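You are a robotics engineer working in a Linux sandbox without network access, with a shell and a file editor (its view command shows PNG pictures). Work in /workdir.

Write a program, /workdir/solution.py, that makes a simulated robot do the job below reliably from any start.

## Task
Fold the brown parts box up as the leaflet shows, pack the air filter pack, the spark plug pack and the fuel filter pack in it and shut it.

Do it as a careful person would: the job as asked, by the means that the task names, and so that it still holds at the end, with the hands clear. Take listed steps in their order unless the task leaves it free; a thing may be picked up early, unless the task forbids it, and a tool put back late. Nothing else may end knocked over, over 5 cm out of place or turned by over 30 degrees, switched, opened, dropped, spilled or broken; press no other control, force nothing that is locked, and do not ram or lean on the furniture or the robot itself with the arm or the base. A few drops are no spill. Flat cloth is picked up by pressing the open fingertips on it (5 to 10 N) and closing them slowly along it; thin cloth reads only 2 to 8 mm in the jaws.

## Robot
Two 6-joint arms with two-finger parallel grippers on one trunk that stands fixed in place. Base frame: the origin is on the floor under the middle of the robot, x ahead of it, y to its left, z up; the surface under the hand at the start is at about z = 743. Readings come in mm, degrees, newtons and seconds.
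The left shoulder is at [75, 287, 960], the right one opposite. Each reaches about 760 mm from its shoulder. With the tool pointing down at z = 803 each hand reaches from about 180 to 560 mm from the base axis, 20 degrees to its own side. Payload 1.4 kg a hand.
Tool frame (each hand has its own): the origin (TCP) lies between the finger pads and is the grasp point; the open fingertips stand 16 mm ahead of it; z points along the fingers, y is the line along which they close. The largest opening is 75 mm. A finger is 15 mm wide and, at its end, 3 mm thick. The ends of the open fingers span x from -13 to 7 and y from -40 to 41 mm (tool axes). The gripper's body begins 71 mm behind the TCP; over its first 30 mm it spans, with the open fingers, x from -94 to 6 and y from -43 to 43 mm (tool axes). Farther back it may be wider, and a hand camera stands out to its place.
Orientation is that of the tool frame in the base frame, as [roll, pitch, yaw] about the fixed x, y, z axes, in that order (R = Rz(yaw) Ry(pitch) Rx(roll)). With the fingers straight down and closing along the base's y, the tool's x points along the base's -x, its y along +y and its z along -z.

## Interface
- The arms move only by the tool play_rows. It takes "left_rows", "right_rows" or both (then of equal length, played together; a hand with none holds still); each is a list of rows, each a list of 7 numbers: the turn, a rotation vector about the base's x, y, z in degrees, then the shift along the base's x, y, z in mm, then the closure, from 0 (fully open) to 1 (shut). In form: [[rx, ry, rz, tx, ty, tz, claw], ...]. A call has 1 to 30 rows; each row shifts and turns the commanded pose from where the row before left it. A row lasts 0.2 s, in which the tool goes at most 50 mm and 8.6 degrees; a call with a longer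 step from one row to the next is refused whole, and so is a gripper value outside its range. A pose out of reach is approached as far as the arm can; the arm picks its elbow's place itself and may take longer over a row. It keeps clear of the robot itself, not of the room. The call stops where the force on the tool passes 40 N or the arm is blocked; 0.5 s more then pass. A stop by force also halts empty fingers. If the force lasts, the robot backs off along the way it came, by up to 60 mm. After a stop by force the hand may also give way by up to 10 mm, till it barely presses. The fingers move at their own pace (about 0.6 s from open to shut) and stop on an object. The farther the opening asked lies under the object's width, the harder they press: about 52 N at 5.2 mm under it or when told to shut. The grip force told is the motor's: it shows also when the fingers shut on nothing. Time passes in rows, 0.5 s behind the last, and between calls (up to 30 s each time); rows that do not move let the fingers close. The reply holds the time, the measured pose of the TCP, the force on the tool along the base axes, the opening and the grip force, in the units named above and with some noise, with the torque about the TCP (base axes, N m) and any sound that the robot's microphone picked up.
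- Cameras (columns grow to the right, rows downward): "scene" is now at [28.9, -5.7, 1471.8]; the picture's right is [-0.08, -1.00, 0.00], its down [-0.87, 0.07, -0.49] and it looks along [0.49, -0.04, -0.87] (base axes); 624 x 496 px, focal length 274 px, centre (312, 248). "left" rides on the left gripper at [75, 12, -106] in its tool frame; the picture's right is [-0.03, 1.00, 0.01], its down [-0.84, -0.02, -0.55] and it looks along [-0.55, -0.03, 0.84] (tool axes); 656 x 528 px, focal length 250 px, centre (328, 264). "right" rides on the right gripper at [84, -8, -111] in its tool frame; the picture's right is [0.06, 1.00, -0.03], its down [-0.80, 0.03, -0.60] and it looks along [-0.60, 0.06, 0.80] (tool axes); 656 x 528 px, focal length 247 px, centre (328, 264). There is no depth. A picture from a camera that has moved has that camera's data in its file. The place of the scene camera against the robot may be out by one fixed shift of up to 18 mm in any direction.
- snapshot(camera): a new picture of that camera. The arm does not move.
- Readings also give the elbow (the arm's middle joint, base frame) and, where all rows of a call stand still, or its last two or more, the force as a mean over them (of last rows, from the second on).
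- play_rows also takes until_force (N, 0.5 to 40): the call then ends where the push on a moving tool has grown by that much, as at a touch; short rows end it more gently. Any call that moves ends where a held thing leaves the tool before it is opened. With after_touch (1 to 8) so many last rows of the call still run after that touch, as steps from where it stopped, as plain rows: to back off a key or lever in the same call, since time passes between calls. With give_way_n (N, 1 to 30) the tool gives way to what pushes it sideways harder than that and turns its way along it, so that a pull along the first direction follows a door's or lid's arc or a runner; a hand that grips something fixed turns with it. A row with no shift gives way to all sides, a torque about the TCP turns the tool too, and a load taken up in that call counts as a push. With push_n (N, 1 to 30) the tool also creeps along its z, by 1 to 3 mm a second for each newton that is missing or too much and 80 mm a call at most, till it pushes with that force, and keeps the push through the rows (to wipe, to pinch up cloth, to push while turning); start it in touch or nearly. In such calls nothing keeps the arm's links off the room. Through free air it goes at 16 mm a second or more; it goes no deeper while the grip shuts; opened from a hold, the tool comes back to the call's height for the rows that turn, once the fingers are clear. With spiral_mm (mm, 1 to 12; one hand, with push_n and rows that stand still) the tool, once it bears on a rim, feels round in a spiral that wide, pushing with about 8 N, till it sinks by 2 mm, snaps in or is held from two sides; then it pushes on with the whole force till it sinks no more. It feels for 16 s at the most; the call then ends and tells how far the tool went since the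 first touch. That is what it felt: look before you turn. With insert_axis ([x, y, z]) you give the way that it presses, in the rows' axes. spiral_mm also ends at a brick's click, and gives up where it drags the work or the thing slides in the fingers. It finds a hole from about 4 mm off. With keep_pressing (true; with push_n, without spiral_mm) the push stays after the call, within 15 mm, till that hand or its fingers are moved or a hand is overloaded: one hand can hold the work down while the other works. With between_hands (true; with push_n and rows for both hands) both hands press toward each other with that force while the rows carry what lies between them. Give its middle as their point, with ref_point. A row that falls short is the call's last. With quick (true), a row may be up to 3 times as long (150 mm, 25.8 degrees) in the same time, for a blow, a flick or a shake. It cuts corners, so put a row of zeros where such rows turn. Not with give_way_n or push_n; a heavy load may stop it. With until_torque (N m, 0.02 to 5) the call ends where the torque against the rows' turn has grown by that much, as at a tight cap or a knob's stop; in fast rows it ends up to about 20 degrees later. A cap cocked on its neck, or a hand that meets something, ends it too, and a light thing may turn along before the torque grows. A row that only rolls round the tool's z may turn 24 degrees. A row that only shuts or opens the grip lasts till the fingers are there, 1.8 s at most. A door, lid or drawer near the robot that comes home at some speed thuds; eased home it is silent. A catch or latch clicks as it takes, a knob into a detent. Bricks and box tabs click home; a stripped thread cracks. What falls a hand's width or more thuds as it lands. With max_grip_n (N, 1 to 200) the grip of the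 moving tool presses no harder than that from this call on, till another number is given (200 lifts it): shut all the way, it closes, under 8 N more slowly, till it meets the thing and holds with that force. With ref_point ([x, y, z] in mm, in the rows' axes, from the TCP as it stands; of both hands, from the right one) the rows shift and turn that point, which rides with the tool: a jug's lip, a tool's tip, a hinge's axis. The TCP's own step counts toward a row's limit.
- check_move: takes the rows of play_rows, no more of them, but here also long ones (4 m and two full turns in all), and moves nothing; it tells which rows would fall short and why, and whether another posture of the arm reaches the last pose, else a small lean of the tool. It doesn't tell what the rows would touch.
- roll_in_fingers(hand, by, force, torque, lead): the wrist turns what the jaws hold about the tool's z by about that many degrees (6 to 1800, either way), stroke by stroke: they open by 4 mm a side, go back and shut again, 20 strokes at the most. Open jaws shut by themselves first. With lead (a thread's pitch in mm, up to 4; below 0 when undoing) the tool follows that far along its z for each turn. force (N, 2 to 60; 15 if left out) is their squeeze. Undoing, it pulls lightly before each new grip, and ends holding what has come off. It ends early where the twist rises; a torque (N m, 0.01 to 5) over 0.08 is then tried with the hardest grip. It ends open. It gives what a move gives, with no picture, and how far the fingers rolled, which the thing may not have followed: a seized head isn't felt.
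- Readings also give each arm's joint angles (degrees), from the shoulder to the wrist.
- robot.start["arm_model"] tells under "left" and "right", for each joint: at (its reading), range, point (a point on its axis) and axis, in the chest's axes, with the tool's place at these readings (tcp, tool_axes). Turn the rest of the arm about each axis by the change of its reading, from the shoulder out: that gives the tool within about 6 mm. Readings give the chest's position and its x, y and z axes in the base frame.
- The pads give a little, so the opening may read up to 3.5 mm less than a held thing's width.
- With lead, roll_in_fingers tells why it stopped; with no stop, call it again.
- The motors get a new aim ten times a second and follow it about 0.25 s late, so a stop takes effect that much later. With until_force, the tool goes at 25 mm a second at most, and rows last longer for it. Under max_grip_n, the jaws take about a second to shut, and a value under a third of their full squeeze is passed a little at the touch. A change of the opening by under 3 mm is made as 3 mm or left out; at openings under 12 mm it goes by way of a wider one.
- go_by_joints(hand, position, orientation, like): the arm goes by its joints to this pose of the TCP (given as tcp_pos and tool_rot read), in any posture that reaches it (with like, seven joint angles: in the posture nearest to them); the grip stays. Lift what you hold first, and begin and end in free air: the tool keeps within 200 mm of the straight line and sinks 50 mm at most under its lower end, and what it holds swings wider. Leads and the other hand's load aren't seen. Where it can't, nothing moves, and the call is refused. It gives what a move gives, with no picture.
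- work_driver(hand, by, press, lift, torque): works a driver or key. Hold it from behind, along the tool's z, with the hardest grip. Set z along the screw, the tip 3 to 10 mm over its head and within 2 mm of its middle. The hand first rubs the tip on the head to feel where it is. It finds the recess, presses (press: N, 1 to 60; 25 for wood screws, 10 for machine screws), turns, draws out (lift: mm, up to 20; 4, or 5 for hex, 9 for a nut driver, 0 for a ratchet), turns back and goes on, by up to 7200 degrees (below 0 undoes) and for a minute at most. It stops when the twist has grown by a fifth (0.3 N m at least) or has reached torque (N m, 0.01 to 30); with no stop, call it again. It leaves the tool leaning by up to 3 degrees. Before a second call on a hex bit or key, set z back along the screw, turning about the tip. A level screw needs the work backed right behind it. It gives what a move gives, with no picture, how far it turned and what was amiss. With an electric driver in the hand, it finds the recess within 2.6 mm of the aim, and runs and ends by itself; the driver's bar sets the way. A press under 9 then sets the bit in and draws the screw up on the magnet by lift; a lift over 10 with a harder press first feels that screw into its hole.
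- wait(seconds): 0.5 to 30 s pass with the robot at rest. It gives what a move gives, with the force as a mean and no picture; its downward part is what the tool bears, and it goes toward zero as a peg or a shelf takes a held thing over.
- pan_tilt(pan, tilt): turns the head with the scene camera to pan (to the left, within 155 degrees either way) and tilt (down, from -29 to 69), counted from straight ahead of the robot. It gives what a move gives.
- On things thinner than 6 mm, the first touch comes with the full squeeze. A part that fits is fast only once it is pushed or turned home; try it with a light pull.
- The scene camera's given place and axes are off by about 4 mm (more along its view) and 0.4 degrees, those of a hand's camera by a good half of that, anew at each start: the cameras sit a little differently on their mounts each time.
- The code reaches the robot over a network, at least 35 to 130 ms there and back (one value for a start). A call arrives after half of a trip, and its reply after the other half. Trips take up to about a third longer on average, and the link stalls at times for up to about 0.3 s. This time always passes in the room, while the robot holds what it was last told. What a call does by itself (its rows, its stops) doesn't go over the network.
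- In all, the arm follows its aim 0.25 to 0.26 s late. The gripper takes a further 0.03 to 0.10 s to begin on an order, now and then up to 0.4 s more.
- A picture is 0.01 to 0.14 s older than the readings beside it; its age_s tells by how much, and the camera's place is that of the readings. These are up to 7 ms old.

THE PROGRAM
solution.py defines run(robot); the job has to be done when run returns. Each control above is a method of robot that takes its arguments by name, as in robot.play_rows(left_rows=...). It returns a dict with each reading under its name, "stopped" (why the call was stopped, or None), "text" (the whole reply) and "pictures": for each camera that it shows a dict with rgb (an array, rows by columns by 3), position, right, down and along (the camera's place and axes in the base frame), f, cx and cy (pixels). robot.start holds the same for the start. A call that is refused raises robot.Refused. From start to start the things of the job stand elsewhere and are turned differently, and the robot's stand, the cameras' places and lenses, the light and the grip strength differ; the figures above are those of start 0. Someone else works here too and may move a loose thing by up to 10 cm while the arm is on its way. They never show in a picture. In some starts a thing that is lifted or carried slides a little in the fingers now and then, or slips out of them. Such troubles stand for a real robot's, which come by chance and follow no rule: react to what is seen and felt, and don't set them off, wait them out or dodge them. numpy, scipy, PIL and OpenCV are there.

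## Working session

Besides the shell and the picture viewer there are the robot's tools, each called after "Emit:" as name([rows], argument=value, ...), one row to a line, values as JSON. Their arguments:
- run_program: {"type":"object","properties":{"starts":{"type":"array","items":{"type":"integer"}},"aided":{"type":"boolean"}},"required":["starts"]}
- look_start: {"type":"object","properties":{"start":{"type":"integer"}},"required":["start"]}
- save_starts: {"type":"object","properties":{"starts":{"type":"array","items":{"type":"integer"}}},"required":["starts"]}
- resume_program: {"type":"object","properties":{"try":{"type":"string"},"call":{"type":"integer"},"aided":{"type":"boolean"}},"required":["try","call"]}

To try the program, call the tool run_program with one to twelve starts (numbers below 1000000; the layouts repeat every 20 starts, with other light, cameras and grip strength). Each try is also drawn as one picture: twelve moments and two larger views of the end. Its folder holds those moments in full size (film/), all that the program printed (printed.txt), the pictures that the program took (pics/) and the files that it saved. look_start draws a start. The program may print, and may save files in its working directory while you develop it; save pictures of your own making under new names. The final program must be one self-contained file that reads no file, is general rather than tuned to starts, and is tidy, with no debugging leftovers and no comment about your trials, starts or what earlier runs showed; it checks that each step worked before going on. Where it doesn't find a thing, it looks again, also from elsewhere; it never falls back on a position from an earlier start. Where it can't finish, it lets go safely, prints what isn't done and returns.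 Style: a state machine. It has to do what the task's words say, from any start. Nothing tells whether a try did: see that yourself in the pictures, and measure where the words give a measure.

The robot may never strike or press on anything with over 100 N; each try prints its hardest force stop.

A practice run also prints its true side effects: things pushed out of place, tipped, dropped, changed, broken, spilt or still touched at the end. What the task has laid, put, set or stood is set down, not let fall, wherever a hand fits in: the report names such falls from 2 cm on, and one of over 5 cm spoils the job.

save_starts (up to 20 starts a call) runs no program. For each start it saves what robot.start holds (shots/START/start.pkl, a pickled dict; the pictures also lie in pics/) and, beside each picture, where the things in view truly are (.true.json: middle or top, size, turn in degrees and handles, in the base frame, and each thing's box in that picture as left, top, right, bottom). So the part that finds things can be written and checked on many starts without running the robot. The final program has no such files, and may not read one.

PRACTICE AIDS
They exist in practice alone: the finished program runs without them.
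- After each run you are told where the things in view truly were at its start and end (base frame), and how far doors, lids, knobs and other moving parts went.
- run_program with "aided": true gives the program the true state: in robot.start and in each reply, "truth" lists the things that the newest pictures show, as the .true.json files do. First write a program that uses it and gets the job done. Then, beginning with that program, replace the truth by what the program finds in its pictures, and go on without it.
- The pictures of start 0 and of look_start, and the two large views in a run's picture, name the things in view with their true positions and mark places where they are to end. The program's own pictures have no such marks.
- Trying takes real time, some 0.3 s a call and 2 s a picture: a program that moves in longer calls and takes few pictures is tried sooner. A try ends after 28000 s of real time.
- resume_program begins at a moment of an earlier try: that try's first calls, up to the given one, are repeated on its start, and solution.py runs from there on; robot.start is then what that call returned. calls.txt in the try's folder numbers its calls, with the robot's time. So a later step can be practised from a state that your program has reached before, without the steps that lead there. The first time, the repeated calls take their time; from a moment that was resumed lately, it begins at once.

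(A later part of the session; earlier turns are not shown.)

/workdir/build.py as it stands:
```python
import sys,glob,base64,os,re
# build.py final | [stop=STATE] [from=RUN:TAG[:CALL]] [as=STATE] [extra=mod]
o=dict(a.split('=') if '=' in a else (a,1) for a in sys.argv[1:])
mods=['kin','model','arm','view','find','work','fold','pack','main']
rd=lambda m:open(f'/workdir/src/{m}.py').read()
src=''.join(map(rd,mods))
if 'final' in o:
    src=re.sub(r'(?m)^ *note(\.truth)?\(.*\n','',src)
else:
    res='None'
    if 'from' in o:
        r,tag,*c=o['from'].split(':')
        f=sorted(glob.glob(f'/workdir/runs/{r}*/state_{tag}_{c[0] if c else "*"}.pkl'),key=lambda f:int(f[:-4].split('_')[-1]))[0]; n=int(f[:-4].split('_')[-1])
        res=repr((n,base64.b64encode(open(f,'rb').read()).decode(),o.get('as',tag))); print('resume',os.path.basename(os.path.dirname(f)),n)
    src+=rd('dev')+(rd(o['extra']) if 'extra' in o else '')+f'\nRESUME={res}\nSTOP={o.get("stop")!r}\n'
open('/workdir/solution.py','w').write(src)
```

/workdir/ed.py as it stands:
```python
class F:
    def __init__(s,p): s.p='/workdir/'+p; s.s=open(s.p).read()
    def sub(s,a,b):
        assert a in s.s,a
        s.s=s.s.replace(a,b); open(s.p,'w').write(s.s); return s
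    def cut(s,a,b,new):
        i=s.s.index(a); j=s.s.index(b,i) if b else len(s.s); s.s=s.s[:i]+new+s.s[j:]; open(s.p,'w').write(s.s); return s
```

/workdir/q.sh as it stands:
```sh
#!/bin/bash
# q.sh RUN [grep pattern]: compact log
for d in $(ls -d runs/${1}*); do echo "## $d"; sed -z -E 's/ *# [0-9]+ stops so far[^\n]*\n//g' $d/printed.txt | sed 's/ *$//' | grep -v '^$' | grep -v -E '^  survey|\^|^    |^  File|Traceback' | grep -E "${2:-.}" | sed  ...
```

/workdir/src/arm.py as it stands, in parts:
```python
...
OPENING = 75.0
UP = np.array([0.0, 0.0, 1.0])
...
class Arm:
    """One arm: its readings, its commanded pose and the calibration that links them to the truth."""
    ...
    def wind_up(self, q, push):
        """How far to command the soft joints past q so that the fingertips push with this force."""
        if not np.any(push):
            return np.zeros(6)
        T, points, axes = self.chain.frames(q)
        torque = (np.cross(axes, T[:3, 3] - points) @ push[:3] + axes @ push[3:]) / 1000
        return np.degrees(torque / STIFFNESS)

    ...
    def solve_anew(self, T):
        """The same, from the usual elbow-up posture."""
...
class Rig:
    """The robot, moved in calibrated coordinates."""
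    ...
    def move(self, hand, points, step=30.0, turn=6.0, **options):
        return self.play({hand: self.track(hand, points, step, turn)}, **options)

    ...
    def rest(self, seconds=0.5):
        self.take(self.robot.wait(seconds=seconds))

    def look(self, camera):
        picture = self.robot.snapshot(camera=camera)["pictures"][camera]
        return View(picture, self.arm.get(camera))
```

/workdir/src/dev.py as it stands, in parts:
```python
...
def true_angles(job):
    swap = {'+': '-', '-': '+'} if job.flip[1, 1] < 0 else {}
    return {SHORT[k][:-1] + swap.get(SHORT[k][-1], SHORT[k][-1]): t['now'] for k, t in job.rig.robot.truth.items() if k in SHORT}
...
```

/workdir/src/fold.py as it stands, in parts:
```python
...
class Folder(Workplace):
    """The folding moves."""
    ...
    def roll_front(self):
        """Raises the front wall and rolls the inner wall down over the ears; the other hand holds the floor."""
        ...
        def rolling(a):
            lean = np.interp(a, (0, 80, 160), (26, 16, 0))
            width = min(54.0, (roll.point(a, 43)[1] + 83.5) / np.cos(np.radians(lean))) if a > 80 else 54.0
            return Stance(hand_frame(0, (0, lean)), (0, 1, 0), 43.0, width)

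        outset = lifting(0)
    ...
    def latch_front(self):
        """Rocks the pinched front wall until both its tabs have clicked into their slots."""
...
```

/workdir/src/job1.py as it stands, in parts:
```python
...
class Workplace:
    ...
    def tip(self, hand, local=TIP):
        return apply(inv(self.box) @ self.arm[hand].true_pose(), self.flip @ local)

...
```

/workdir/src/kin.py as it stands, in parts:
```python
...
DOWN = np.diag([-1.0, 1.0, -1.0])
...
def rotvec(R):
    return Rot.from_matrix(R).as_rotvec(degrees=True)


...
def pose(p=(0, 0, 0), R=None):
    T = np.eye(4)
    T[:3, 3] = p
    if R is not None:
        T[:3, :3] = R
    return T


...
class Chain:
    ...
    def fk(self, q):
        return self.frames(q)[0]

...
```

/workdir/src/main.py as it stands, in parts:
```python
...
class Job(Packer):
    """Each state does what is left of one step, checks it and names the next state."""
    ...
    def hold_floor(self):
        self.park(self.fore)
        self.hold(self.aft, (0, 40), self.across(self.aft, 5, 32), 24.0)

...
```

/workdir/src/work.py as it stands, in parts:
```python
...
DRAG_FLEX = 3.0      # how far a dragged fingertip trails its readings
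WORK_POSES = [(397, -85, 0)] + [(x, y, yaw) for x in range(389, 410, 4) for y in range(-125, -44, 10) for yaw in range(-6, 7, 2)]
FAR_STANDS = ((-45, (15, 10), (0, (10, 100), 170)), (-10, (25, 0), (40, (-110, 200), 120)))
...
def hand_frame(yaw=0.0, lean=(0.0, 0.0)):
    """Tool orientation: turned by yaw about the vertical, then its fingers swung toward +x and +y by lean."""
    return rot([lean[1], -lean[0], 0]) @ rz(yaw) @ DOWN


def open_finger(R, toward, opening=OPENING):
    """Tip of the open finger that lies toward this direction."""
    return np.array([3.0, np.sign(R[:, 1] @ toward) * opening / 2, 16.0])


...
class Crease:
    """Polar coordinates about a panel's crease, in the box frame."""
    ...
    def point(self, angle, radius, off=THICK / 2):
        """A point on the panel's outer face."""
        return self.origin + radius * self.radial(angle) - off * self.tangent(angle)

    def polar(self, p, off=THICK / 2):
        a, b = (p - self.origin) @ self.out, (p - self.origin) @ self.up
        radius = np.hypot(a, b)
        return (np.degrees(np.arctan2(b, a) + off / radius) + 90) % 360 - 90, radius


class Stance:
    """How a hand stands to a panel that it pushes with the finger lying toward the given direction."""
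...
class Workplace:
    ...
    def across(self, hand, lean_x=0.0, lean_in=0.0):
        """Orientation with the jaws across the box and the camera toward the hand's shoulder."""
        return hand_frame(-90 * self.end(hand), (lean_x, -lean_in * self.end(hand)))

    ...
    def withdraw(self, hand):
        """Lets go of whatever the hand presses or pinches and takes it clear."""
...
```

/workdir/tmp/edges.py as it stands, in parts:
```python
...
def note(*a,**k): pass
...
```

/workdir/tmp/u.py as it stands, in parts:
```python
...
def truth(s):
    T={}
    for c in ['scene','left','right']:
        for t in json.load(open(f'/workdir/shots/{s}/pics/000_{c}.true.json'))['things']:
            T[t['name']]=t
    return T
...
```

View /workdir/tmp/a.png

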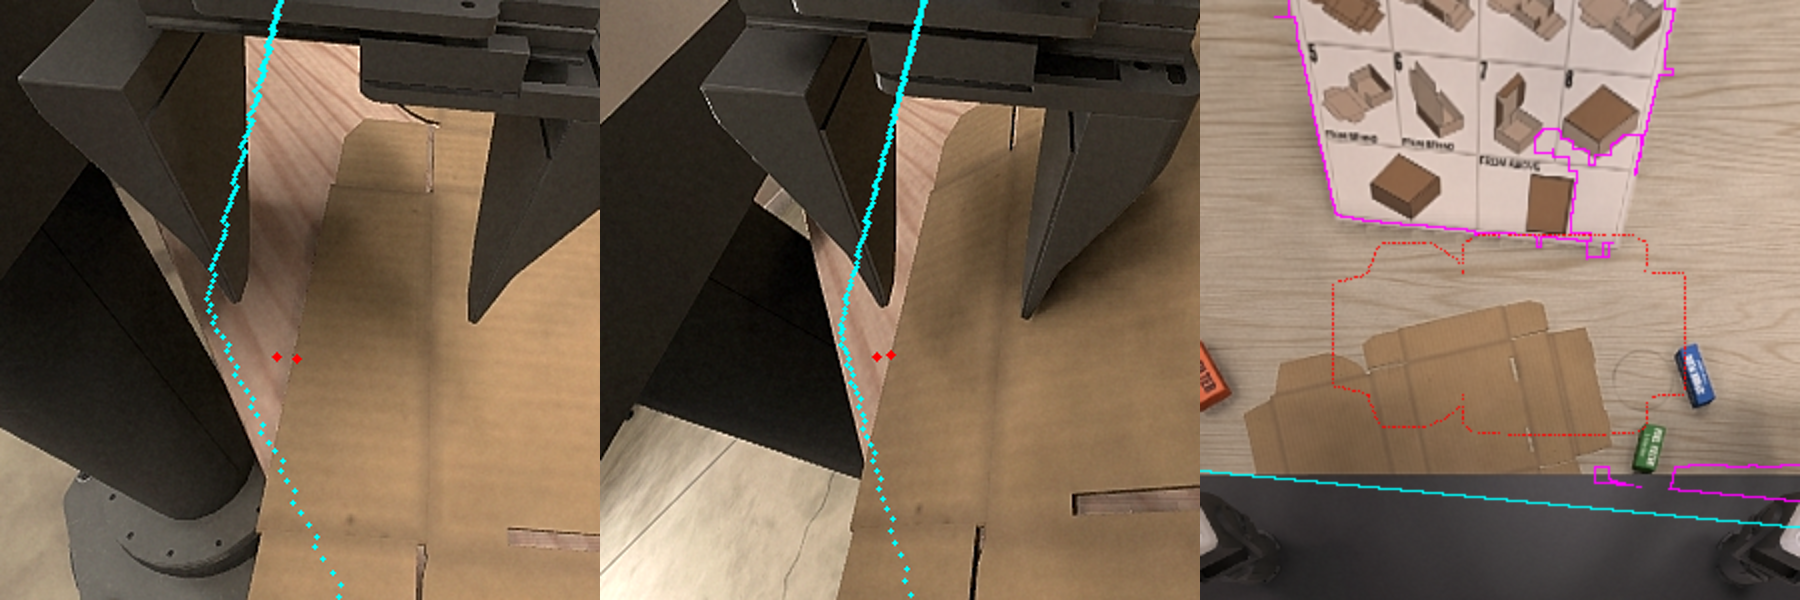

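```bash
cd /workdir && python3 - <<'E'
from ed import F
F('src/work.py').sub('''WORK_POSES = [(397, -85, 0)] + [(x, y, yaw) for x in range(389, 410, 4) for y in range(-125, -44, 10) for yaw in range(-6, 7, 2)]''',
'''WORK_POSES = [(396, -85, 0)] + [(x, y, yaw) for x in range(380, 409, 4) for y in range(-125, -44, 10) for yaw in range(-6, 7, 2)]''')
E
cat > src/x.py <<'E'

def exp(self):
    self.hold_floor()
    self.rig.clicks = 0
    self.roll_front()
    return "pinched"
Job.front=exp
Arm.doubt=0.5
E
python3 build.py from=060_start17:front extra=x stop=pinched
```

```text
resume 060_start17 471
```

Emit:
resume_program(try="060_start17", call=471, aided=true)

```text
start 17: the program ran to its end; ended at 711 s after 42 calls; force stops 0; side effects: kit box is still touched; kit box front is still touched; kit box inner is still touched; picture: runs/061_start17/film.png
truly, at the start (base frame, mm): brown parts box middle [505.0, 17.0, 745.0], turned 53.0 degrees; air filter pack middle [387.0, -386.0, 754.0], turned 50.0 degrees; brown parts box inside top [504.0, 18.0, 747.0], turned 53.0 degrees; spark plug pack middle [574.0, -274.0, 756.0], turned 158.0 degrees; fuel filter pack middle [582.0, 317.0, 755.0], turned 85.0 degrees; brown parts box left lid wing middle [266.0, 57.0, 745.0], turned to 0.0 degrees (shut 90.0, open 0.0); brown parts box lid middle [336.0, 144.0, 745.0], turned to -0.0 degrees (shut 90.0, open 0.0); brown parts box lid flap middle [258.0, 204.0, 745.0], turned to -0.0 degrees (shut 90.0, open 0.0); brown parts box left back ear middle [345.0, -16.0, 745.0], turned to 0.0 degrees (shut 90.0, open 0.0); brown parts box left side middle [431.0, -81.0, 745.0], turned to 0.0 degrees (shut 90.0, open 0.0); brown parts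 box back wall middle [418.0, 82.0, 745.0], turned to -0.0 degrees (shut 90.0, open 0.0); brown parts box right lid wing middle [401.0, 236.0, 745.0], turned to 0.0 degrees (shut 90.0, open 0.0); brown parts box left front ear middle [517.0, -146.0, 745.0], turned to -0.0 degrees (shut 90.0, open 0.0); brown parts box right back ear middle [493.0, 180.0, 745.0], turned to 0.0 degrees (shut 90.0, open 0.0); brown parts box front wall middle [591.0, -48.0, 745.0], turned to -0.0 degrees (shut 90.0, open 0.0); brown parts box right side middle [579.0, 116.0, 745.0], turned to -0.0 degrees (shut 90.0, open 0.0)
truly, at the end (base frame, mm): brown parts box middle [408.0, -81.0, 745.0], turned 4.0 degrees; air filter pack middle [387.0, -386.0, 754.0], turned 50.0 degrees; brown parts box inside top [408.0, -79.0, 747.0], turned 4.0 degrees; spark plug pack middle [462.0, -411.0, 756.0], turned -135.0 degrees; fuel filter pack middle [382.0, 383.0, 755.0], turned 1.0 degrees; brown parts box front wall middle [414.0, -162.0, 772.0], turned to 90.0 degrees (shut 90.0, open 0.0); brown parts box inner wall middle [413.0, -156.0, 774.0], turned to 110.4 degrees (shut 90.0, open 0.0); brown parts box wall top middle [413.0, -159.0, 799.0], turned to 69.8 degrees (shut 90.0, open 0.0); brown parts box back wall middle [400.0, 27.0, 745.0], turned to 0.0 degrees (shut 90.0, open 0.0); brown parts box right front ear middle [481.0, -154.0, 772.0], turned to 89.6 degrees (shut 90.0, open 0.0); brown parts box left front ear middle [346.0, -164.0, 772.0], turned to 89.6 degrees (shut 90.0, open 0.0); brown parts box left back ear middle [335.0, -7.0, 772.0], turned to 88.0 degrees (shut 90.0, open 0.0); brown parts box right back ear middle [470.0, 5.0, 772.0], turned to 83.0 degrees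 (shut 90.0, open 0.0); brown parts box left side middle [311.0, -88.0, 772.0], turned to 89.4 degrees (shut 90.0, open 0.0); brown parts box right side middle [505.0, -74.0, 772.0], turned to 88.3 degrees (shut 90.0, open 0.0); brown parts box lid middle [392.0, 130.0, 745.0], turned to -0.0 degrees (shut 90.0, open 0.0)
truly, parts that move: brown parts box left lid wing turns from 90 (shut) to 0 (open) degrees: 0 at the start, 0 to 0.1 on the way, 0 at the end; brown parts box lid turns from 90 (shut) to 0 (open) degrees: -0 at the start, -0.1 to 0.1 on the way, -0 at the end; brown parts box lid flap turns from 90 (shut) to 0 (open) degrees: -0 at the start, -0 to -0 on the way, 0 at the end; brown parts box left back ear turns from 90 (shut) to 0 (open) degrees: 0 at the start, -71.4 to 164.8 on the way, 88 at the end; brown parts box left side turns from 90 (shut) to 0 (open) degrees: 0 at the start, 0 to 159.1 on the way, 89.4 at the end; brown parts box back wall turns from 90 (shut) to 0 (open) degrees: -0 at the start, -0.1 to 0.1 on the way, 0 at the end; brown parts box right lid wing turns from 90 (shut) to 0 (open) degrees: 0 at the start, 0 to 0.1 on the way, 0.1 at the end; brown parts box left front ear turns from 90 (shut) to 0 (open) degrees: -0 at the start, -71.5 to 162.7 on the way, 89.6 at the end
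```

```bash
cd /workdir && W=300 ./q.sh 061; for r in 054_start21 055_start9 058_start28 055_start8 055_start2; do ./q.sh $r | grep -A9 -E "^ pinch" | grep -E "pinch|latch|^T n" | sed -E 's/^T (latch_front)? ?n.*\]//' | head -12 | tr '\n' ';'; echo; done
```

```text
## runs/061_start17
== front call 471 t 664.9
 hold left [-4 8.9 -8.6] [-1.1 2.4 27.1]
 locate right 0.82 188 [-1.3 -2.4 -0.5] {'inner': -10.0}
 9/1/1 16/1/-0 22/0/-1 26/1/-1 30/1/-1 35/1/-1 39/1/-1 45/1/-1 51/1/-1 57/1/-1 64/1/-1 71/1/-1 78/1/-1 85/1/-1 90/1/-1
T n495 408 -81 745 4 0 d [-1 -10 2] bear-=88 bear+=83 side-=86 side+=82 fear-=88 fear+=87 front=76 rim=12 inner=22
T air f [387.0, -386.0, 754.0] 50.0 0 [99.0, 59.0, 21.0]
T spark [462.0, -411.0, 756.0] -135.0 0 [88.0, 27.0, 25.0]
T fuel [382.0, 383.0, 755.0] 1.0 0 [63.0, 31.0, 23.0]
 7/1/-1 22/1/-0 33/1/0 41/1/0 50/2/0 60/2/0 70/3/0 82/3/-1 93/3/-1 98/4/-2 100/4/-2
 roll [99.4 41.8]
 pinch 17.5 [-0.3 -71.5 11 ]
 pinch 8.6 [-0.4 -75.7 11.5]
 pinch 8.2 [-0.4 -75.8 11.5]
T n512 408 -81 745 4 0 d [-1 -10 2] side-=89 side+=88 fear+=90 front=90 rim=70 inner=110
T end n513 408 -81 745 4 0 d [-1 -10 2]
FINAL pinched back=0 bear-=88 bear+=83 side-=89 side+=88 lid=-0 fear-=90 fear+=90 wing-=0 wing+=0 front=90 rim=70 inner=110
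 pinch 18.2 [-1.8 -69.3 10.4]; pinch 8.6 [-1.9 -73.4 10.3]; pinch 8.6 [-2 -73.8 10.3]; side+=88 side-=88 fear+=90 front=90 inner=108 rim=72; latch 0 8.6 [-2 -74.5 8.7] 0; latch -6 8.9 [-2.1 -74.8 8.6] 0; latch -12 10.6 [-2.4 -74.3 8.5] 0; latch -12 12.2 [-2.2 -75.3 8.5] 2; inner=100 rim=79;
 pinch 20.5 [-0.6 -70.9 17.6]; pinch 19.2 [-0.7 -70.8 17.8]; pinch 15.4 [-1.1 -71.4 18 ]; side-=90 fear-=90 side+=88 front=89 rim=78 inner=91 fear+=90; latch 0 14.6 [-2.2 -72 15.7] 0; latch -6 14.6 [-1.6 -72.4 15.3] 0; latch -12 11.6 [-1.2 -76.2 14.8] 0; latch -12 11.9 [-1.4 -76.3 14.8] 0; latch -17 15.4 [-2 -77.2 14 ] 2; inner=99;
 pinch 20.4 [0.7 -71.1 14.6]; pinch 16.0 [0.1 -72.4 14.3]; pinch 8.6 [0 -75.5 14.3]; front=90 rim=70 inner=110 side+=88 fear+=90; latch 0 8.6 [0 -77.4 12.8] 0; latch -6 9.2 [0.1 -77.8 12.6] 0; latch -12 11.6 [-0.2 -78.1 12.3] 2; rim=80 inner=100;
 pinch 2.5 [-2.1 -76.6 8.1]; pinch 0.0 [-2 -76.2 8.3]; pinch 0.0 [-2 -76.2 8.3]; fear+=90; latch 0 0.0 [-6.9 -80.6 0.2] 0; latch -6 0.0 [-7.7 -79.6 0.1] 0; latch -12 0.0 [-8.1 -78.3 0.4] 0; latch -12 0.0 [-8.1 -78.3 0.4] 0; latch -17 0.0 [-8.6 -79.7 0.8] 0; fear+=86;
 pinch 21.1 [0.5 -67 14.4]; pinch 19.2 [0.7 -67.4 14.7]; pinch 8.6 [0.2 -70.9 14.8]; inner=107 rim=73 front=90 fear+=90 side+=88 side-=89; latch 0 8.6 [1 -72.3 13.5] 0; latch -6 9.1 [0.7 -72.3 13.3] 0; latch -12 10.1 [6.8 -61.5 13.4] 2; inner=98 rim=81;
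```

```bash
cd /workdir && cat > src/x.py <<'E'

def exp(self):
    self.rig.rest()
    hand, p = self.fore, np.array([0, -77.0, 14.0])
    for lean, down, grip in ((0, 25, 35), (-22, 28, 35), (-28, 28, 35), (-28, 28, 200), (0, 25, 200)):
        way = self.way(p, hand_frame(0, (0, lean)), claw=1.0, push=-UP * down, rows=2)
        self.rig.move(hand, [way], max_grip_n=grip)
        note("latch", lean, self.arm[hand].width, self.tip(hand), self.rig.clicks, self.arm[hand].force)
        note.truth(self, hand)
        if self.rig.clicks >= 2: break
    return None
Job.pinched=exp
E
python3 build.py from=061_start17:pinched extra=x
```

```text
resume 061_start17 513
```

Emit:
resume_program(try="060_start17", call=511, aided=true)

```text
start 17: the program ran to its end; ended at 719 s after 12 calls; force stops 0; side effects: kit box is still touched; kit box front is still touched; kit box inner is still touched; picture: runs/062_start17/film.png
truly, at the start (base frame, mm): brown parts box middle [505.0, 17.0, 745.0], turned 53.0 degrees; air filter pack middle [387.0, -386.0, 754.0], turned 50.0 degrees; brown parts box inside top [504.0, 18.0, 747.0], turned 53.0 degrees; spark plug pack middle [574.0, -274.0, 756.0], turned 158.0 degrees; fuel filter pack middle [582.0, 317.0, 755.0], turned 85.0 degrees; brown parts box left lid wing middle [266.0, 57.0, 745.0], turned to 0.0 degrees (shut 90.0, open 0.0); brown parts box lid middle [336.0, 144.0, 745.0], turned to -0.0 degrees (shut 90.0, open 0.0); brown parts box lid flap middle [258.0, 204.0, 745.0], turned to -0.0 degrees (shut 90.0, open 0.0); brown parts box left back ear middle [345.0, -16.0, 745.0], turned to 0.0 degrees (shut 90.0, open 0.0); brown parts box left side middle [431.0, -81.0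, 745.0], turned to 0.0 degrees (shut 90.0, open 0.0); brown parts box back wall middle [418.0, 82.0, 745.0], turned to -0.0 degrees (shut 90.0, open 0.0); brown parts box right lid wing middle [401.0, 236.0, 745.0], turned to 0.0 degrees (shut 90.0, open 0.0); brown parts box left front ear middle [517.0, -146.0, 745.0], turned to -0.0 degrees (shut 90.0, open 0.0); brown parts box right back ear middle [493.0, 180.0, 745.0], turned to 0.0 degrees (shut 90.0, open 0.0); brown parts box front wall middle [591.0, -48.0, 745.0], turned to -0.0 degrees (shut 90.0, open 0.0); brown parts box right side middle [579.0, 116.0, 745.0], turned to -0.0 degrees (shut 90.0, open 0.0)
truly, at the end (base frame, mm): brown parts box middle [408.0, -81.0, 745.0], turned 4.0 degrees; air filter pack middle [387.0, -386.0, 754.0], turned 50.0 degrees; brown parts box inside top [408.0, -79.0, 747.0], turned 4.0 degrees; spark plug pack middle [462.0, -411.0, 756.0], turned -135.0 degrees; brown parts box front wall middle [414.0, -162.0, 772.0], turned to 90.5 degrees (shut 90.0, open 0.0); brown parts box inner wall middle [413.0, -156.0, 775.0], turned to 119.9 degrees (shut 90.0, open 0.0); brown parts box wall top middle [414.0, -159.0, 800.0], turned to 59.6 degrees (shut 90.0, open 0.0); brown parts box back wall middle [400.0, 27.0, 745.0], turned to 0.0 degrees (shut 90.0, open 0.0); brown parts box left front ear middle [346.0, -164.0, 773.0], turned to 89.9 degrees (shut 90.0, open 0.0); brown parts box right front ear middle [482.0, -154.0, 773.0], turned to 89.9 degrees (shut 90.0, open 0.0); brown parts box left back ear middle [334.0, -7.0, 773.0], turned to 88.0 degrees (shut 90.0, open 0.0); brown parts box right back ear middle [470.0, 6.0, 773.0], turned to 83.0 degrees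 (shut 90.0, open 0.0); brown parts box left side middle [311.0, -88.0, 772.0], turned to 87.9 degrees (shut 90.0, open 0.0); brown parts box right side middle [505.0, -74.0, 772.0], turned to 87.9 degrees (shut 90.0, open 0.0); brown parts box lid middle [392.0, 130.0, 745.0], turned to -0.0 degrees (shut 90.0, open 0.0); brown parts box left lid wing middle [280.0, 125.0, 745.0], turned to 0.0 degrees (shut 90.0, open 0.0)
truly, parts that move: brown parts box left lid wing turns from 90 (shut) to 0 (open) degrees: 0 at the start, 0 to 0 on the way, 0 at the end; brown parts box lid turns from 90 (shut) to 0 (open) degrees: -0 at the start, -0 to -0 on the way, -0 at the end; brown parts box lid flap turns from 90 (shut) to 0 (open) degrees: -0 at the start, -0 to -0 on the way, -0 at the end; brown parts box left back ear turns from 90 (shut) to 0 (open) degrees: 0 at the start, 0 to 88 on the way, 88 at the end; brown parts box left side turns from 90 (shut) to 0 (open) degrees: 0 at the start, 0 to 88 on the way, 87.9 at the end; brown parts box back wall turns from 90 (shut) to 0 (open) degrees: -0 at the start, -0 to -0 on the way, 0 at the end; brown parts box right lid wing turns from 90 (shut) to 0 (open) degrees: 0 at the start, 0 to 0.1 on the way, 0.1 at the end; brown parts box left front ear turns from 90 (shut) to 0 (open) degrees: -0 at the start, -0 to 93.6 on the way, 89.9 at the end
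```

```bash
cd /workdir && W=200 ./q.sh 062
```

```text
## runs/062_start17
== pinched call 513 t 710.9
 latch 0 8.2 [-2.3 -78.8 12.7] 0 [1.3 1.9 23.9]
T n516 408 -81 745 4 0 d [-1 -10 2] inner=120 front=90 rim=59 fear+=90 fear-=90 bear-=88 bear+=83 side-=88 side+=88
T air f [387.0, -386.0, 754.0] 50.0 0 [99.0, 59.0, 21.0]
T spark [462.0, -411.0, 756.0] -135.0 0 [88.0, 27.0, 25.0]
 latch -22 17.2 [-4.2 -77.6 11.5] 0 [2.1 -6.3 26.9]
T n518 408 -81 745 4 0 d [-1 -10 2] inner=118 rim=61
 latch -28 22.4 [-4.7 -78.6 10.2] 0 [-2.6 -8.3 27.8]
T n520 408 -81 745 4 0 d [-1 -10 2]
 latch -28 22.4 [-4.7 -78.5 10.3] 0 [1.8 -8.5 27.4]
T n522 408 -81 745 4 0 d [-1 -10 2]
 latch 0 8.2 [-2.9 -76.7 8 ] 0 [1 1.6 22.8]
T n524 408 -81 745 4 0 d [-1 -10 2]
T end n525 408 -81 745 4 0 d [-1 -10 2]
FINAL None inner=120 front=90 rim=60 back=0 fear+=90 fear-=90 bear-=88 bear+=83 side-=88 side+=88 lid=-0 wing-=0
```

```bash
cd /workdir && cat > src/x.py <<'E'

def exp(self):
    self.hold_floor()
    self.rig.clicks = 0
    mv = Rig.move; job = self; on = [False]
    def move(s, hand, points, *a, **k):
        if not on[0]: return mv(s, hand, points, *a, **k)
        for p in points:
            out = mv(s, hand, [p], *a, **k); job.look(job.fore); t = true_angles(job)
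            print('{%.0f %.0f %.0f}' % (t['front'], t['rim'], t['inner']), end='')
        return out
    Rig.move = move
    cr = Folder.crank
    def crank(s, *a):
        out = cr(s, *a); on[0] = True; return out
    Folder.crank = crank
    self.roll_front()
    self.latch_front()
    return "pinched"
Job.front=exp
Arm.doubt=0.5
E
python3 build.py from=060_start22:front extra=x stop=pinched
```

```text
resume 060_start22 444
```

Emit:
resume_program(try="060_start22", call=444, aided=true)

```text
start 22: the program ran to its end; ended at 674 s after 86 calls; force stops 0; side effects: kit box is still touched; picture: runs/063_start22/film.png
truly, at the start (base frame, mm): brown parts box middle [278.0, 39.0, 735.0], turned 13.0 degrees; air filter pack middle [335.0, 443.0, 745.0], turned -150.0 degrees; brown parts box inside top [278.0, 41.0, 737.0], turned 13.0 degrees; spark plug pack middle [331.0, -286.0, 746.0], turned 20.0 degrees; fuel filter pack middle [225.0, -218.0, 746.0], turned 167.0 degrees; brown parts box inner wall middle [315.0, -124.0, 735.0], turned to -0.0 degrees (shut 90.0, open 0.0); brown parts box wall top middle [308.0, -96.0, 735.0], turned to -0.0 degrees (shut 90.0, open 0.0); brown parts box right back ear middle [375.0, 171.0, 735.0], turned to 0.0 degrees (shut 90.0, open 0.0); brown parts box front wall middle [302.0, -66.0, 735.0], turned to -0.0 degrees (shut 90.0, open 0.0); brown parts box right lid wing middle [342.0, 273.0, 735.0], turned to 0.0 degrees (shut 90.0, open 0.0); brown parts box back wall middle [255.0, 145.0, 735.0], turned to -0.0 degrees (shut 90.0, open 0.0); brown parts box right side middle [399.0, 66.0, 735.0], turned to 0.0 degrees (shut 90.0, open 0.0); brown parts box left front ear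 middle [182.0, -92.0, 735.0], turned to -0.0 degrees (shut 90.0, open 0.0); brown parts box right front ear middle [422.0, -39.0, 735.0], turned to -0.0 degrees (shut 90.0, open 0.0); brown parts box lid middle [232.0, 245.0, 735.0], turned to 0.0 degrees (shut 90.0, open 0.0); brown parts box left side middle [158.0, 12.0, 735.0], turned to 0.0 degrees (shut 90.0, open 0.0)
truly, at the end (base frame, mm): brown parts box middle [374.0, -79.0, 735.0], turned 0.0 degrees; air filter pack middle [335.0, 443.0, 745.0], turned -150.0 degrees; brown parts box inside top [374.0, -77.0, 737.0], turned 0.0 degrees; spark plug pack middle [390.0, -373.0, 746.0], turned 0.0 degrees; fuel filter pack middle [379.0, -432.0, 746.0], turned 180.0 degrees; brown parts box back wall middle [374.0, 29.0, 735.0], turned to 0.0 degrees (shut 90.0, open 0.0); brown parts box left back ear middle [306.0, 0.0, 762.0], turned to 88.5 degrees (shut 90.0, open 0.0); brown parts box wall top middle [374.0, -157.0, 789.0], turned to 79.6 degrees (shut 90.0, open 0.0); brown parts box right back ear middle [442.0, -1.0, 762.0], turned to 90.3 degrees (shut 90.0, open 0.0); brown parts box left side middle [277.0, -79.0, 762.0], turned to 89.0 degrees (shut 90.0, open 0.0); brown parts box inner wall middle [374.0, -154.0, 763.0], turned to 99.5 degrees (shut 90.0, open 0.0); brown parts box front wall middle [374.0, -161.0, 762.0], turned to 89.6 degrees (shut 90.0, open 0.0); brown parts box right side middle [471.0, -79.0, 762.0], turned to 88.8 degrees (shut 90.0, open 0.0); brown parts box right front ear middle [442.0, -157.0, 762.0], turned to 89.6 degrees (shut 90.0, open 0.0); brown parts box left front ear middle [307.0, -157.0, 762.0], turned to 89.6 degrees (shut 90.0, open 0.0); brown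 parts box lid middle [374.0, 132.0, 735.0], turned to -0.0 degrees (shut 90.0, open 0.0)
truly, parts that move: brown parts box inner wall turns from 90 (shut) to 0 (open) degrees: -0 at the start, -0 to 109.4 on the way, 99.5 at the end; brown parts box wall top turns from 90 (shut) to 0 (open) degrees: -0 at the start, -0 to 90 on the way, 79.6 at the end; brown parts box right back ear turns from 90 (shut) to 0 (open) degrees: 0 at the start, -25 to 171.9 on the way, 90.3 at the end; brown parts box front wall turns from 90 (shut) to 0 (open) degrees: -0 at the start, -0.1 to 90.7 on the way, 89.6 at the end; brown parts box right lid wing turns from 90 (shut) to 0 (open) degrees: 0 at the start, 0 to 0 on the way, 0 at the end; brown parts box back wall turns from 90 (shut) to 0 (open) degrees: -0 at the start, -0.1 to 0.8 on the way, 0 at the end; brown parts box right side turns from 90 (shut) to 0 (open) degrees: 0 at the start, 0 to 145.5 on the way, 88.8 at the end; brown parts box left front ear turns from 90 (shut) to 0 (open) degrees: -0 at the start, -50.9 to 160.7 on the way, 89.6 at the end
```

```bash
cd /workdir && W=600 ./q.sh 063
```

```text
## runs/063_start22
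== front call 444 t 613.1
 hold left [-3.8 7.2 -7.4] [-2.3 1.2 24.9]
 locate right 0.82 188 [2.1 -2.5 -0.1] {'inner': -1.0}
 11/1/-3 19/0/-4 25/0/-4 30/0/-2 34/0/-2 39/1/-1 43/1/-2 48/1/-1 54/1/-1 60/1/-1 67/1/-1 74/1/-1 81/1/-1 89/1/-2
T n467 374 -79 735 0 0 d [9 1 4] bear+=90 bear-=88 side+=84 side-=85 fear+=86 fear-=86 front=68 rim=26 inner=19
T air f [335.0, 443.0, 745.0] -150.0 0 [90.0, 54.0, 22.0]
T spark [390.0, -373.0, 746.0] 0.0 0 [85.0, 26.0, 24.0]
T fuel [379.0, -432.0, 746.0] 180.0 0 [63.0, 31.0, 25.0]
{75 25 18} 6/1/-1{80 25 18} 19/1/0{86 25 18} 31/1/2{90 26 19} 43/1/4{91 32 23} 53/1/4{91 39 25} 63/1/4{91 46 25} 71/2/4{91 55 25} 81/3/3{91 62 25} 89/3/2{91 67 30} 98/4/1
 roll [97.9 44.3]
{91 66 42}{88 88 41}{88 89 54}{88 90 63}{89 89 74}{89 84 81} pinch 19.7 [0.9 -71.2 12.6]
{90 69 109}{90 74 106} pinch 8.6 [0.1 -74.8 13.1]
{90 74 106}{90 74 106} pinch 8.4 [0.2 -74.9 13.1]
T n508 374 -79 735 0 0 d [9 1 4] side+=88 side-=89 fear+=90 fear-=90 front=90 rim=74 inner=106
{90 74 106}{90 74 106} latch 0 8.4 [0.5 -76.4 11.6] 0
{90 78 103}{90 78 103} latch -6 8.9 [0.6 -76.8 11.6] 0
 # 517 heard: click, click
{90 80 100}{90 80 100} latch -12 11.6 [0.2 -77.1 11.4] 2
{90 80 100}{90 80 100}{90 80 100}{90 80 100}T latch_front n529 374 -79 735 0 0 d [9 1 4] rim=80 inner=100
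T end n530 374 -79 735 0 0 d [9 1 4]
FINAL pinched back=0 bear+=90 bear-=88 side+=89 side-=89 lid=-0 fear+=90 fear-=90 wing+=0 wing-=0 front=90 rim=80 inner=100
```

```bash
cd /workdir && cat > src/x.py <<'E'

def exp(self):
    self.rig.rest()
    raw = self.rig.robot._r
    self.withdraw(self.aft)
    arm = self.arm[self.aft]
    for pitch in (0, -20, 20):
        self.rig.move(self.fore, [self.way((0, -77, 12), hand_frame(0, (pitch, 0)), push=-UP * 8)])
        print('pitch', pitch, self.arm[self.fore].width)
        for yaw in (0, -45, -90):
          for x in (-75, 75):
            print(yaw, x, end=': ')
            for lx in (-15, 0, 15, 30):
                for li in (20, 35, 50):
                    R = hand_frame(yaw, (-lx * np.sign(x), -li))
                    w = self.way((x, -76, 57), R, push=-UP * 32)
                    q = arm.solve_anew(w.T)
                    if q is None: print('-', end=' '); continue
                    F = np.r_[w.push, np.cross(w.T[:3, :3] @ w.at, w.push)]
                    Ts = [arm.aim, pose((0, 80, 40)) @ arm.chain.fk(q), arm.chain.fk(q), arm.chain.fk(q + arm.wind_up(q, F))]
                    rows = [[*rotvec(B[:3, :3] @ A[:3, :3].T).tolist(), *(B - A)[:3, 3].tolist(), 1.0] for A, B in zip(Ts, Ts[1:])]
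                    t = raw.check_move(**{self.aft + '_rows': rows})['text']
                    m = re.findall(r'row (\d): (.*?); short by ([\d.]+)', t)
                    print('%d/%d=' % (lx, li) + (','.join(a + b.split()[-2][0] + '%.0f' % float(c) for a, b, c in m) or 'OK'), end=' ')
            print()
    print(t)
    return None
Job.pinched=exp
E
python3 build.py from=061_start17:pinched extra=x
```

```text
resume 061_start17 513
```

Emit:
resume_program(try="060_start17", call=511, aided=true)

```text
start 17: the program ran to its end; ended at 733 s after 135 calls; force stops 0; side effects: kit box front is still touched; kit box inner is still touched; picture: runs/064_start17/film.png
truly, at the start (base frame, mm): brown parts box middle [505.0, 17.0, 745.0], turned 53.0 degrees; air filter pack middle [387.0, -386.0, 754.0], turned 50.0 degrees; brown parts box inside top [504.0, 18.0, 747.0], turned 53.0 degrees; spark plug pack middle [574.0, -274.0, 756.0], turned 158.0 degrees; fuel filter pack middle [582.0, 317.0, 755.0], turned 85.0 degrees; brown parts box left lid wing middle [266.0, 57.0, 745.0], turned to 0.0 degrees (shut 90.0, open 0.0); brown parts box lid middle [336.0, 144.0, 745.0], turned to -0.0 degrees (shut 90.0, open 0.0); brown parts box lid flap middle [258.0, 204.0, 745.0], turned to -0.0 degrees (shut 90.0, open 0.0); brown parts box left back ear middle [345.0, -16.0, 745.0], turned to 0.0 degrees (shut 90.0, open 0.0); brown parts box left side middle [431.0, -81.0, 745.0], turned to 0.0 degrees (shut 90.0, open 0.0); brown parts box back wall middle [418.0, 82.0, 745.0], turned to -0.0 degrees (shut 90.0, open 0.0); brown parts box right lid wing middle [401.0, 236.0, 745.0], turned to 0.0 degrees (shut 90.0, open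 0.0); brown parts box left front ear middle [517.0, -146.0, 745.0], turned to -0.0 degrees (shut 90.0, open 0.0); brown parts box right back ear middle [493.0, 180.0, 745.0], turned to 0.0 degrees (shut 90.0, open 0.0); brown parts box front wall middle [591.0, -48.0, 745.0], turned to -0.0 degrees (shut 90.0, open 0.0); brown parts box right side middle [579.0, 116.0, 745.0], turned to -0.0 degrees (shut 90.0, open 0.0)
truly, at the end (base frame, mm): brown parts box middle [411.0, -82.0, 746.0], turned 4.0 degrees; air filter pack middle [387.0, -386.0, 754.0], turned 50.0 degrees; brown parts box inside top [411.0, -80.0, 748.0], turned 4.0 degrees; spark plug pack middle [462.0, -411.0, 756.0], turned -135.0 degrees; fuel filter pack middle [382.0, 383.0, 755.0], turned 1.0 degrees; brown parts box inner wall middle [416.0, -158.0, 775.0], turned to 119.7 degrees (shut 90.0, open 0.0); brown parts box front wall middle [416.0, -164.0, 772.0], turned to 90.5 degrees (shut 90.0, open 0.0); brown parts box wall top middle [416.0, -161.0, 800.0], turned to 59.8 degrees (shut 90.0, open 0.0); brown parts box left front ear middle [348.0, -165.0, 773.0], turned to 90.0 degrees (shut 90.0, open 0.0); brown parts box right front ear middle [484.0, -156.0, 773.0], turned to 90.0 degrees (shut 90.0, open 0.0); brown parts box left side middle [314.0, -89.0, 773.0], turned to 88.0 degrees (shut 90.0, open 0.0); brown parts box right side middle [508.0, -76.0, 773.0], turned to 87.9 degrees (shut 90.0, open 0.0); brown parts box left back ear middle [338.0, -8.0, 775.0], turned to 87.9 degrees (shut 90.0, open 0.0); brown parts box right back ear middle [474.0, 4.0, 775.0], turned to 83.0 degrees (shut 90.0, open 0.0); brown parts box back wall middle [404.0, 26.0, 747.0],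 turned to -1.1 degrees (shut 90.0, open 0.0); brown parts box lid middle [397.0, 129.0, 746.0], turned to -0.1 degrees (shut 90.0, open 0.0)
truly, parts that move: brown parts box left lid wing turns from 90 (shut) to 0 (open) degrees: 0 at the start, 0 to 0 on the way, 0 at the end; brown parts box lid turns from 90 (shut) to 0 (open) degrees: -0 at the start, -0.1 to 0.1 on the way, -0.1 at the end; brown parts box lid flap turns from 90 (shut) to 0 (open) degrees: -0 at the start, -0 to -0 on the way, -0 at the end; brown parts box left back ear turns from 90 (shut) to 0 (open) degrees: 0 at the start, 0 to 88 on the way, 87.9 at the end; brown parts box left side turns from 90 (shut) to 0 (open) degrees: 0 at the start, 0 to 88 on the way, 88 at the end; brown parts box back wall turns from 90 (shut) to 0 (open) degrees: -0 at the start, -1.1 to 0.3 on the way, -1.1 at the end; brown parts box right lid wing turns from 90 (shut) to 0 (open) degrees: 0 at the start, 0 to 0.3 on the way, 0.3 at the end; brown parts box left front ear turns from 90 (shut) to 0 (open) degrees: -0 at the start, -0 to 90 on the way, 90 at the end
```

```bash
cd /workdir && W=400 ./q.sh 064
```

```text
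## runs/064_start17
== pinched call 513 t 710.9
pitch 0 8.2
0 -75: - -15/35=2o21 -15/50=OK 0/20=2o76 0/35=2o25 0/50=OK 15/20=2o42 15/35=3r51 15/50=3r95 30/20=3r133 30/35=3r174 30/50=3r200
0 75: - -15/35=2o22 -15/50=OK - - 0/50=OK - - - - - -
-45 -75: - -15/35=2o60 -15/50=2o19 0/20=1o10 0/35=2o52 0/50=OK 15/20=2o67 15/35=OK 15/50=OK 30/20=3o76 30/35=3r50 30/50=OK
-45 75: - -15/35=2o77 -15/50=2o49 - - 0/50=2o45 - - - - - -
-90 -75: - -15/35=2o73 -15/50=2o19 0/20=1o6 0/35=2o39 0/50=OK 15/20=3o80 15/35=OK 15/50=OK 30/20=OK 30/35=OK 30/50=3r9
-90 75: - -15/35=2o85 -15/50=2o53 - - 0/50=2o60 - - - - - -
pitch -20 8.2
0 -75: - -15/35=2o13 -15/50=OK 0/20=2o35 0/35=OK 0/50=OK 15/20=2o42 15/35=3r51 15/50=3r95 30/20=2o35 30/35=3r174 30/50=3r200
0 75: - -15/35=2o15 -15/50=OK - - 0/50=2o4 - - - - - -
-45 -75: - -15/35=2o36 -15/50=OK 0/20=2o76 0/35=OK 0/50=OK 15/20=1o15 15/35=2o26 15/50=OK 30/20=2o84 30/35=3r50 30/50=OK
-45 75: - -15/35=2o81 -15/50=2o46 - - 0/50=2o46 - - - - - -
-90 -75: - -15/35=2o33 -15/50=OK 0/20=1o19 0/35=2o43 0/50=OK 15/20=1o33 15/35=2o29 15/50=OK 30/20=2o71 30/35=OK 30/50=3r9
-90 75: - -15/35=2o81 -15/50=2o45 - - 0/50=2o61 - - - - - -
pitch 20 8.6
0 -75: - -15/35=2o14 -15/50=OK 0/20=2o60 0/35=2o21 0/50=OK 15/20=2o57 15/35=2o12 15/50=3r95 30/20=2o59 30/35=2o7 30/50=3r200
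0 75: - -15/35=OK -15/50=OK - - 0/50=OK - - - - - -
-45 -75: - -15/35=2o71 -15/50=2o32 0/20=2o90 0/35=2o57 0/50=2o28 15/20=2o91 15/35=2o56 15/50=2o24 30/20=2o85 30/35=2o33 30/50=OK
-45 75: - -15/35=2o24 -15/50=OK - - 0/50=OK - - - - - -
-90 -75: - -15/35=2o77 -15/50=2o41 0/20=1o10 0/35=2o70 0/50=2o35 15/20=1o22 15/35=2o55 15/50=2o4 30/20=2o78 30/35=OK 30/50=3r9
-90 75: - -15/35=1o10 -15/50=2o64 - - 0/50=2o42 - - - - - -
left hand would fall short: row 2, 3 (row 2: the arm would meet the other arm; short by 42.0 mm and 0.0 degrees; another posture of the arm reaches the last pose)
T end n522 411 -82 746 4 1 d [-4 -9 1] inner=120 front=90 rim=60 fear+=90 fear-=90 bear-=88 bear+=83 side-=88 side+=88
T air f [387.0, -386.0, 754.0] 50.0 0 [99.0, 59.0, 21.0]
T spark [462.0, -411.0, 756.0] -135.0 0 [88.0, 27.0, 25.0]
T fuel [382.0, 383.0, 755.0] 1.0 0 [63.0, 31.0, 23.0]
FINAL None inner=120 front=90 rim=60 back=-1 fear+=90 fear-=90 bear-=88 bear+=83 side-=88 side+=88 lid=-0 wing-=0 wing+=0
```

```bash
cd /workdir && cat > src/x.py <<'E'

def exp(self):
    self.rig.rest()
    hand, roll = self.fore, Crease("rim", {"front": 90})
    roll.origin = roll.origin + (0, 3.5, 2.5)
    def log():
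        self.look(self.fore); t = true_angles(self)
        print('{%.0f %.0f %.0f} w%.0f' % (t['front'], t['rim'], t['inner'], self.arm[hand].width), np.round(roll.polar(self.tip(hand, open_finger(DOWN, (0, 1, 0), self.arm[hand].width)))), end=' ')
    def stroke(a, r, force):
        lean = np.interp(a, (0, 80, 160), (26, 16, 0))
        s = Stance(hand_frame(0, (0, lean)), (0, 1, 0), r, min(54.0, (roll.point(a, r)[1] + 83.5) / np.cos(np.radians(lean))))
        return self.way(roll.point(a, r), s.R, s.finger, -UP * force, 1 - s.width / OPENING, rows=3)
    for a, r, f in ((160, 43, 2), (145, 40, 3), (130, 36, 4), (115, 32, 5), (100, 30, 6), (115, 34, 12), (130, 38, 12), (145, 43, 12)):
        self.rig.move(hand, [stroke(a, r, f)], max_grip_n=25); log()
    self.rig.move(hand, [self.way((0, -70, 9), hand_frame(), push=-UP * 5, rows=3)]); log()
    print()
    p = np.array([0, -77.0, 12.0])
    for lean, down, grip in ((-4, 10, 25), (-8, 20, 30), (-12, 25, 35), (-18, 30, 35), (-12, 20, 25)):
        way = self.way(p, hand_frame(0, (0, lean)), claw=1.0, push=-UP * down, rows=3)
        self.rig.move(hand, [way, way], max_grip_n=grip); log()
        if self.rig.clicks >= 2: break
    return None
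Job.pinched=exp
E
python3 build.py from=061_start17:pinched extra=x
```

```text
resume 061_start17 513
```

Emit:
resume_program(try="060_start17", call=511, aided=true)

```text
start 17: the program ran to its end; ended at 733 s after 30 calls; force stops 0; side effects: kit box is still touched; kit box front is still touched; kit box inner is still touched; picture: runs/065_start17/film.png
truly, at the start (base frame, mm): brown parts box middle [505.0, 17.0, 745.0], turned 53.0 degrees; air filter pack middle [387.0, -386.0, 754.0], turned 50.0 degrees; brown parts box inside top [504.0, 18.0, 747.0], turned 53.0 degrees; spark plug pack middle [574.0, -274.0, 756.0], turned 158.0 degrees; fuel filter pack middle [582.0, 317.0, 755.0], turned 85.0 degrees; brown parts box left lid wing middle [266.0, 57.0, 745.0], turned to 0.0 degrees (shut 90.0, open 0.0); brown parts box lid middle [336.0, 144.0, 745.0], turned to -0.0 degrees (shut 90.0, open 0.0); brown parts box lid flap middle [258.0, 204.0, 745.0], turned to -0.0 degrees (shut 90.0, open 0.0); brown parts box left back ear middle [345.0, -16.0, 745.0], turned to 0.0 degrees (shut 90.0, open 0.0); brown parts box left side middle [431.0, -81.0, 745.0], turned to 0.0 degrees (shut 90.0, open 0.0); brown parts box back wall middle [418.0, 82.0, 745.0], turned to -0.0 degrees (shut 90.0, open 0.0); brown parts box right lid wing middle [401.0, 236.0, 745.0], turned to 0.0 degrees (shut 90.0, open 0.0); brown parts box left front ear middle [517.0, -146.0, 745.0], turned to -0.0 degrees (shut 90.0, open 0.0); brown parts box right back ear middle [493.0, 180.0, 745.0], turned to 0.0 degrees (shut 90.0, open 0.0); brown parts box front wall middle [591.0, -48.0, 745.0], turned to -0.0 degrees (shut 90.0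, open 0.0); brown parts box right side middle [579.0, 116.0, 745.0], turned to -0.0 degrees (shut 90.0, open 0.0)
truly, at the end (base frame, mm): brown parts box middle [408.0, -81.0, 745.0], turned 4.0 degrees; air filter pack middle [387.0, -386.0, 754.0], turned 50.0 degrees; brown parts box inside top [408.0, -80.0, 747.0], turned 4.0 degrees; spark plug pack middle [462.0, -411.0, 756.0], turned -135.0 degrees; brown parts box front wall middle [414.0, -162.0, 772.0], turned to 90.5 degrees (shut 90.0, open 0.0); brown parts box inner wall middle [414.0, -156.0, 775.0], turned to 120.3 degrees (shut 90.0, open 0.0); brown parts box wall top middle [414.0, -159.0, 800.0], turned to 59.1 degrees (shut 90.0, open 0.0); brown parts box back wall middle [400.0, 27.0, 745.0], turned to 0.0 degrees (shut 90.0, open 0.0); brown parts box left front ear middle [346.0, -164.0, 772.0], turned to 90.0 degrees (shut 90.0, open 0.0); brown parts box left back ear middle [335.0, -7.0, 772.0], turned to 87.9 degrees (shut 90.0, open 0.0); brown parts box right back ear middle [470.0, 5.0, 773.0], turned to 83.0 degrees (shut 90.0, open 0.0); brown parts box right front ear middle [482.0, -154.0, 773.0], turned to 90.0 degrees (shut 90.0, open 0.0); brown parts box left side middle [311.0, -88.0, 772.0], turned to 88.6 degrees (shut 90.0, open 0.0); brown parts box right side middle [505.0, -74.0, 772.0], turned to 87.9 degrees (shut 90.0, open 0.0); brown parts box lid middle [393.0, 130.0, 745.0], turned to -0.0 degrees (shut 90.0, open 0.0); brown parts box left lid wing middle [281.0, 125.0, 745.0], turned to 0.0 degrees (shut 90.0, open 0.0)
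truly, parts that move: brown parts box left lid wing turns from 90 (shut) to 0 (open) degrees: 0 at the start, 0 to 0 on the way, 0 at the end; brown parts box lid turns from 90 (shut) to 0 (open) degrees: -0 at the start, -0 to -0 on the way, -0 at the end; brown parts box lid flap turns from 90 (shut) to 0 (open) degrees: -0 at the start, -0 to -0 on the way, -0 at the end; brown parts box left back ear turns from 90 (shut) to 0 (open) degrees: 0 at the start, 0 to 88 on the way, 87.9 at the end; brown parts box left side turns from 90 (shut) to 0 (open) degrees: 0 at the start, 0 to 88.6 on the way, 88.6 at the end; brown parts box back wall turns from 90 (shut) to 0 (open) degrees: -0 at the start, -0 to -0 on the way, 0 at the end; brown parts box right lid wing turns from 90 (shut) to 0 (open) degrees: 0 at the start, 0 to 0 on the way, 0 at the end; brown parts box left front ear turns from 90 (shut) to 0 (open) degrees: -0 at the start, -0 to 90 on the way, 90 at the end
```

```bash
cd /workdir && W=400 ./q.sh 065 '\{|click'
```

```text
## runs/065_start17
{89 51 112} w21 [159 43] {88 48 105} w30 [148 46] {88 45 102} w33 [143 45] {86 43 97} w36 [135 40] {85 42 92} w36 [129 35] {88 46 107} w36 [151 39] {89 48 111} w36 [158 51] {89 47 113} w31 [161 58] {89 47 112} w31 [159 58]
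{91 56 123} w10 [176 54] {90 59 121} w10 [175 56] {90 59 120} w11 [174 57] {91 59 120} w14 [173 58] {90 59 120} w14 [173 56] T end n543 408 -81 745 4 0 d [-1 -10 2] inner=120 front=90 rim=59 fear+=90 fear-=90 bear-=88 bear+=83 side-=89 side+=88
```

```bash
cd /workdir
python3 - <<'E'
from ed import F
F('src/fold.py').sub('''            return Stance(hand_frame(0, (0, lean)), (0, 1, 0), 43.0, width)
''','''            return Stance(hand_frame(0, (0, lean)), (0, 1, 0), np.interp(a, (-10, 20, 50, 105), (40, 26, 26, 42)), width)
''')
E
cat > src/x.py <<'E'

def exp(self):
    self.hold_floor()
    self.rig.clicks = 0
    mv = Rig.move; job = self; on = [False]
    def move(s, hand, points, *a, **k):
        if not on[0]: return mv(s, hand, points, *a, **k)
        for p in points:
            out = mv(s, hand, [p], *a, **k); job.look(job.fore); t = true_angles(job); b = job.rig.robot.truth['brown parts box']
            print('{%.0f %.0f %.0f y%.0f}' % (t['front'], t['rim'], t['inner'], b['centre'][1]), end='')
        return out
    Rig.move = move
    cr = Folder.crank
    def crank(s, *a):
        out = cr(s, *a); on[0] = True; return out
    Folder.crank = crank
    self.roll_front()
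    self.latch_front()
    return "pinched"
Job.front=exp
Arm.doubt=0.5
E
python3 build.py from=060_start17:front extra=x stop=pinched
```

```text
resume 060_start17 471
```

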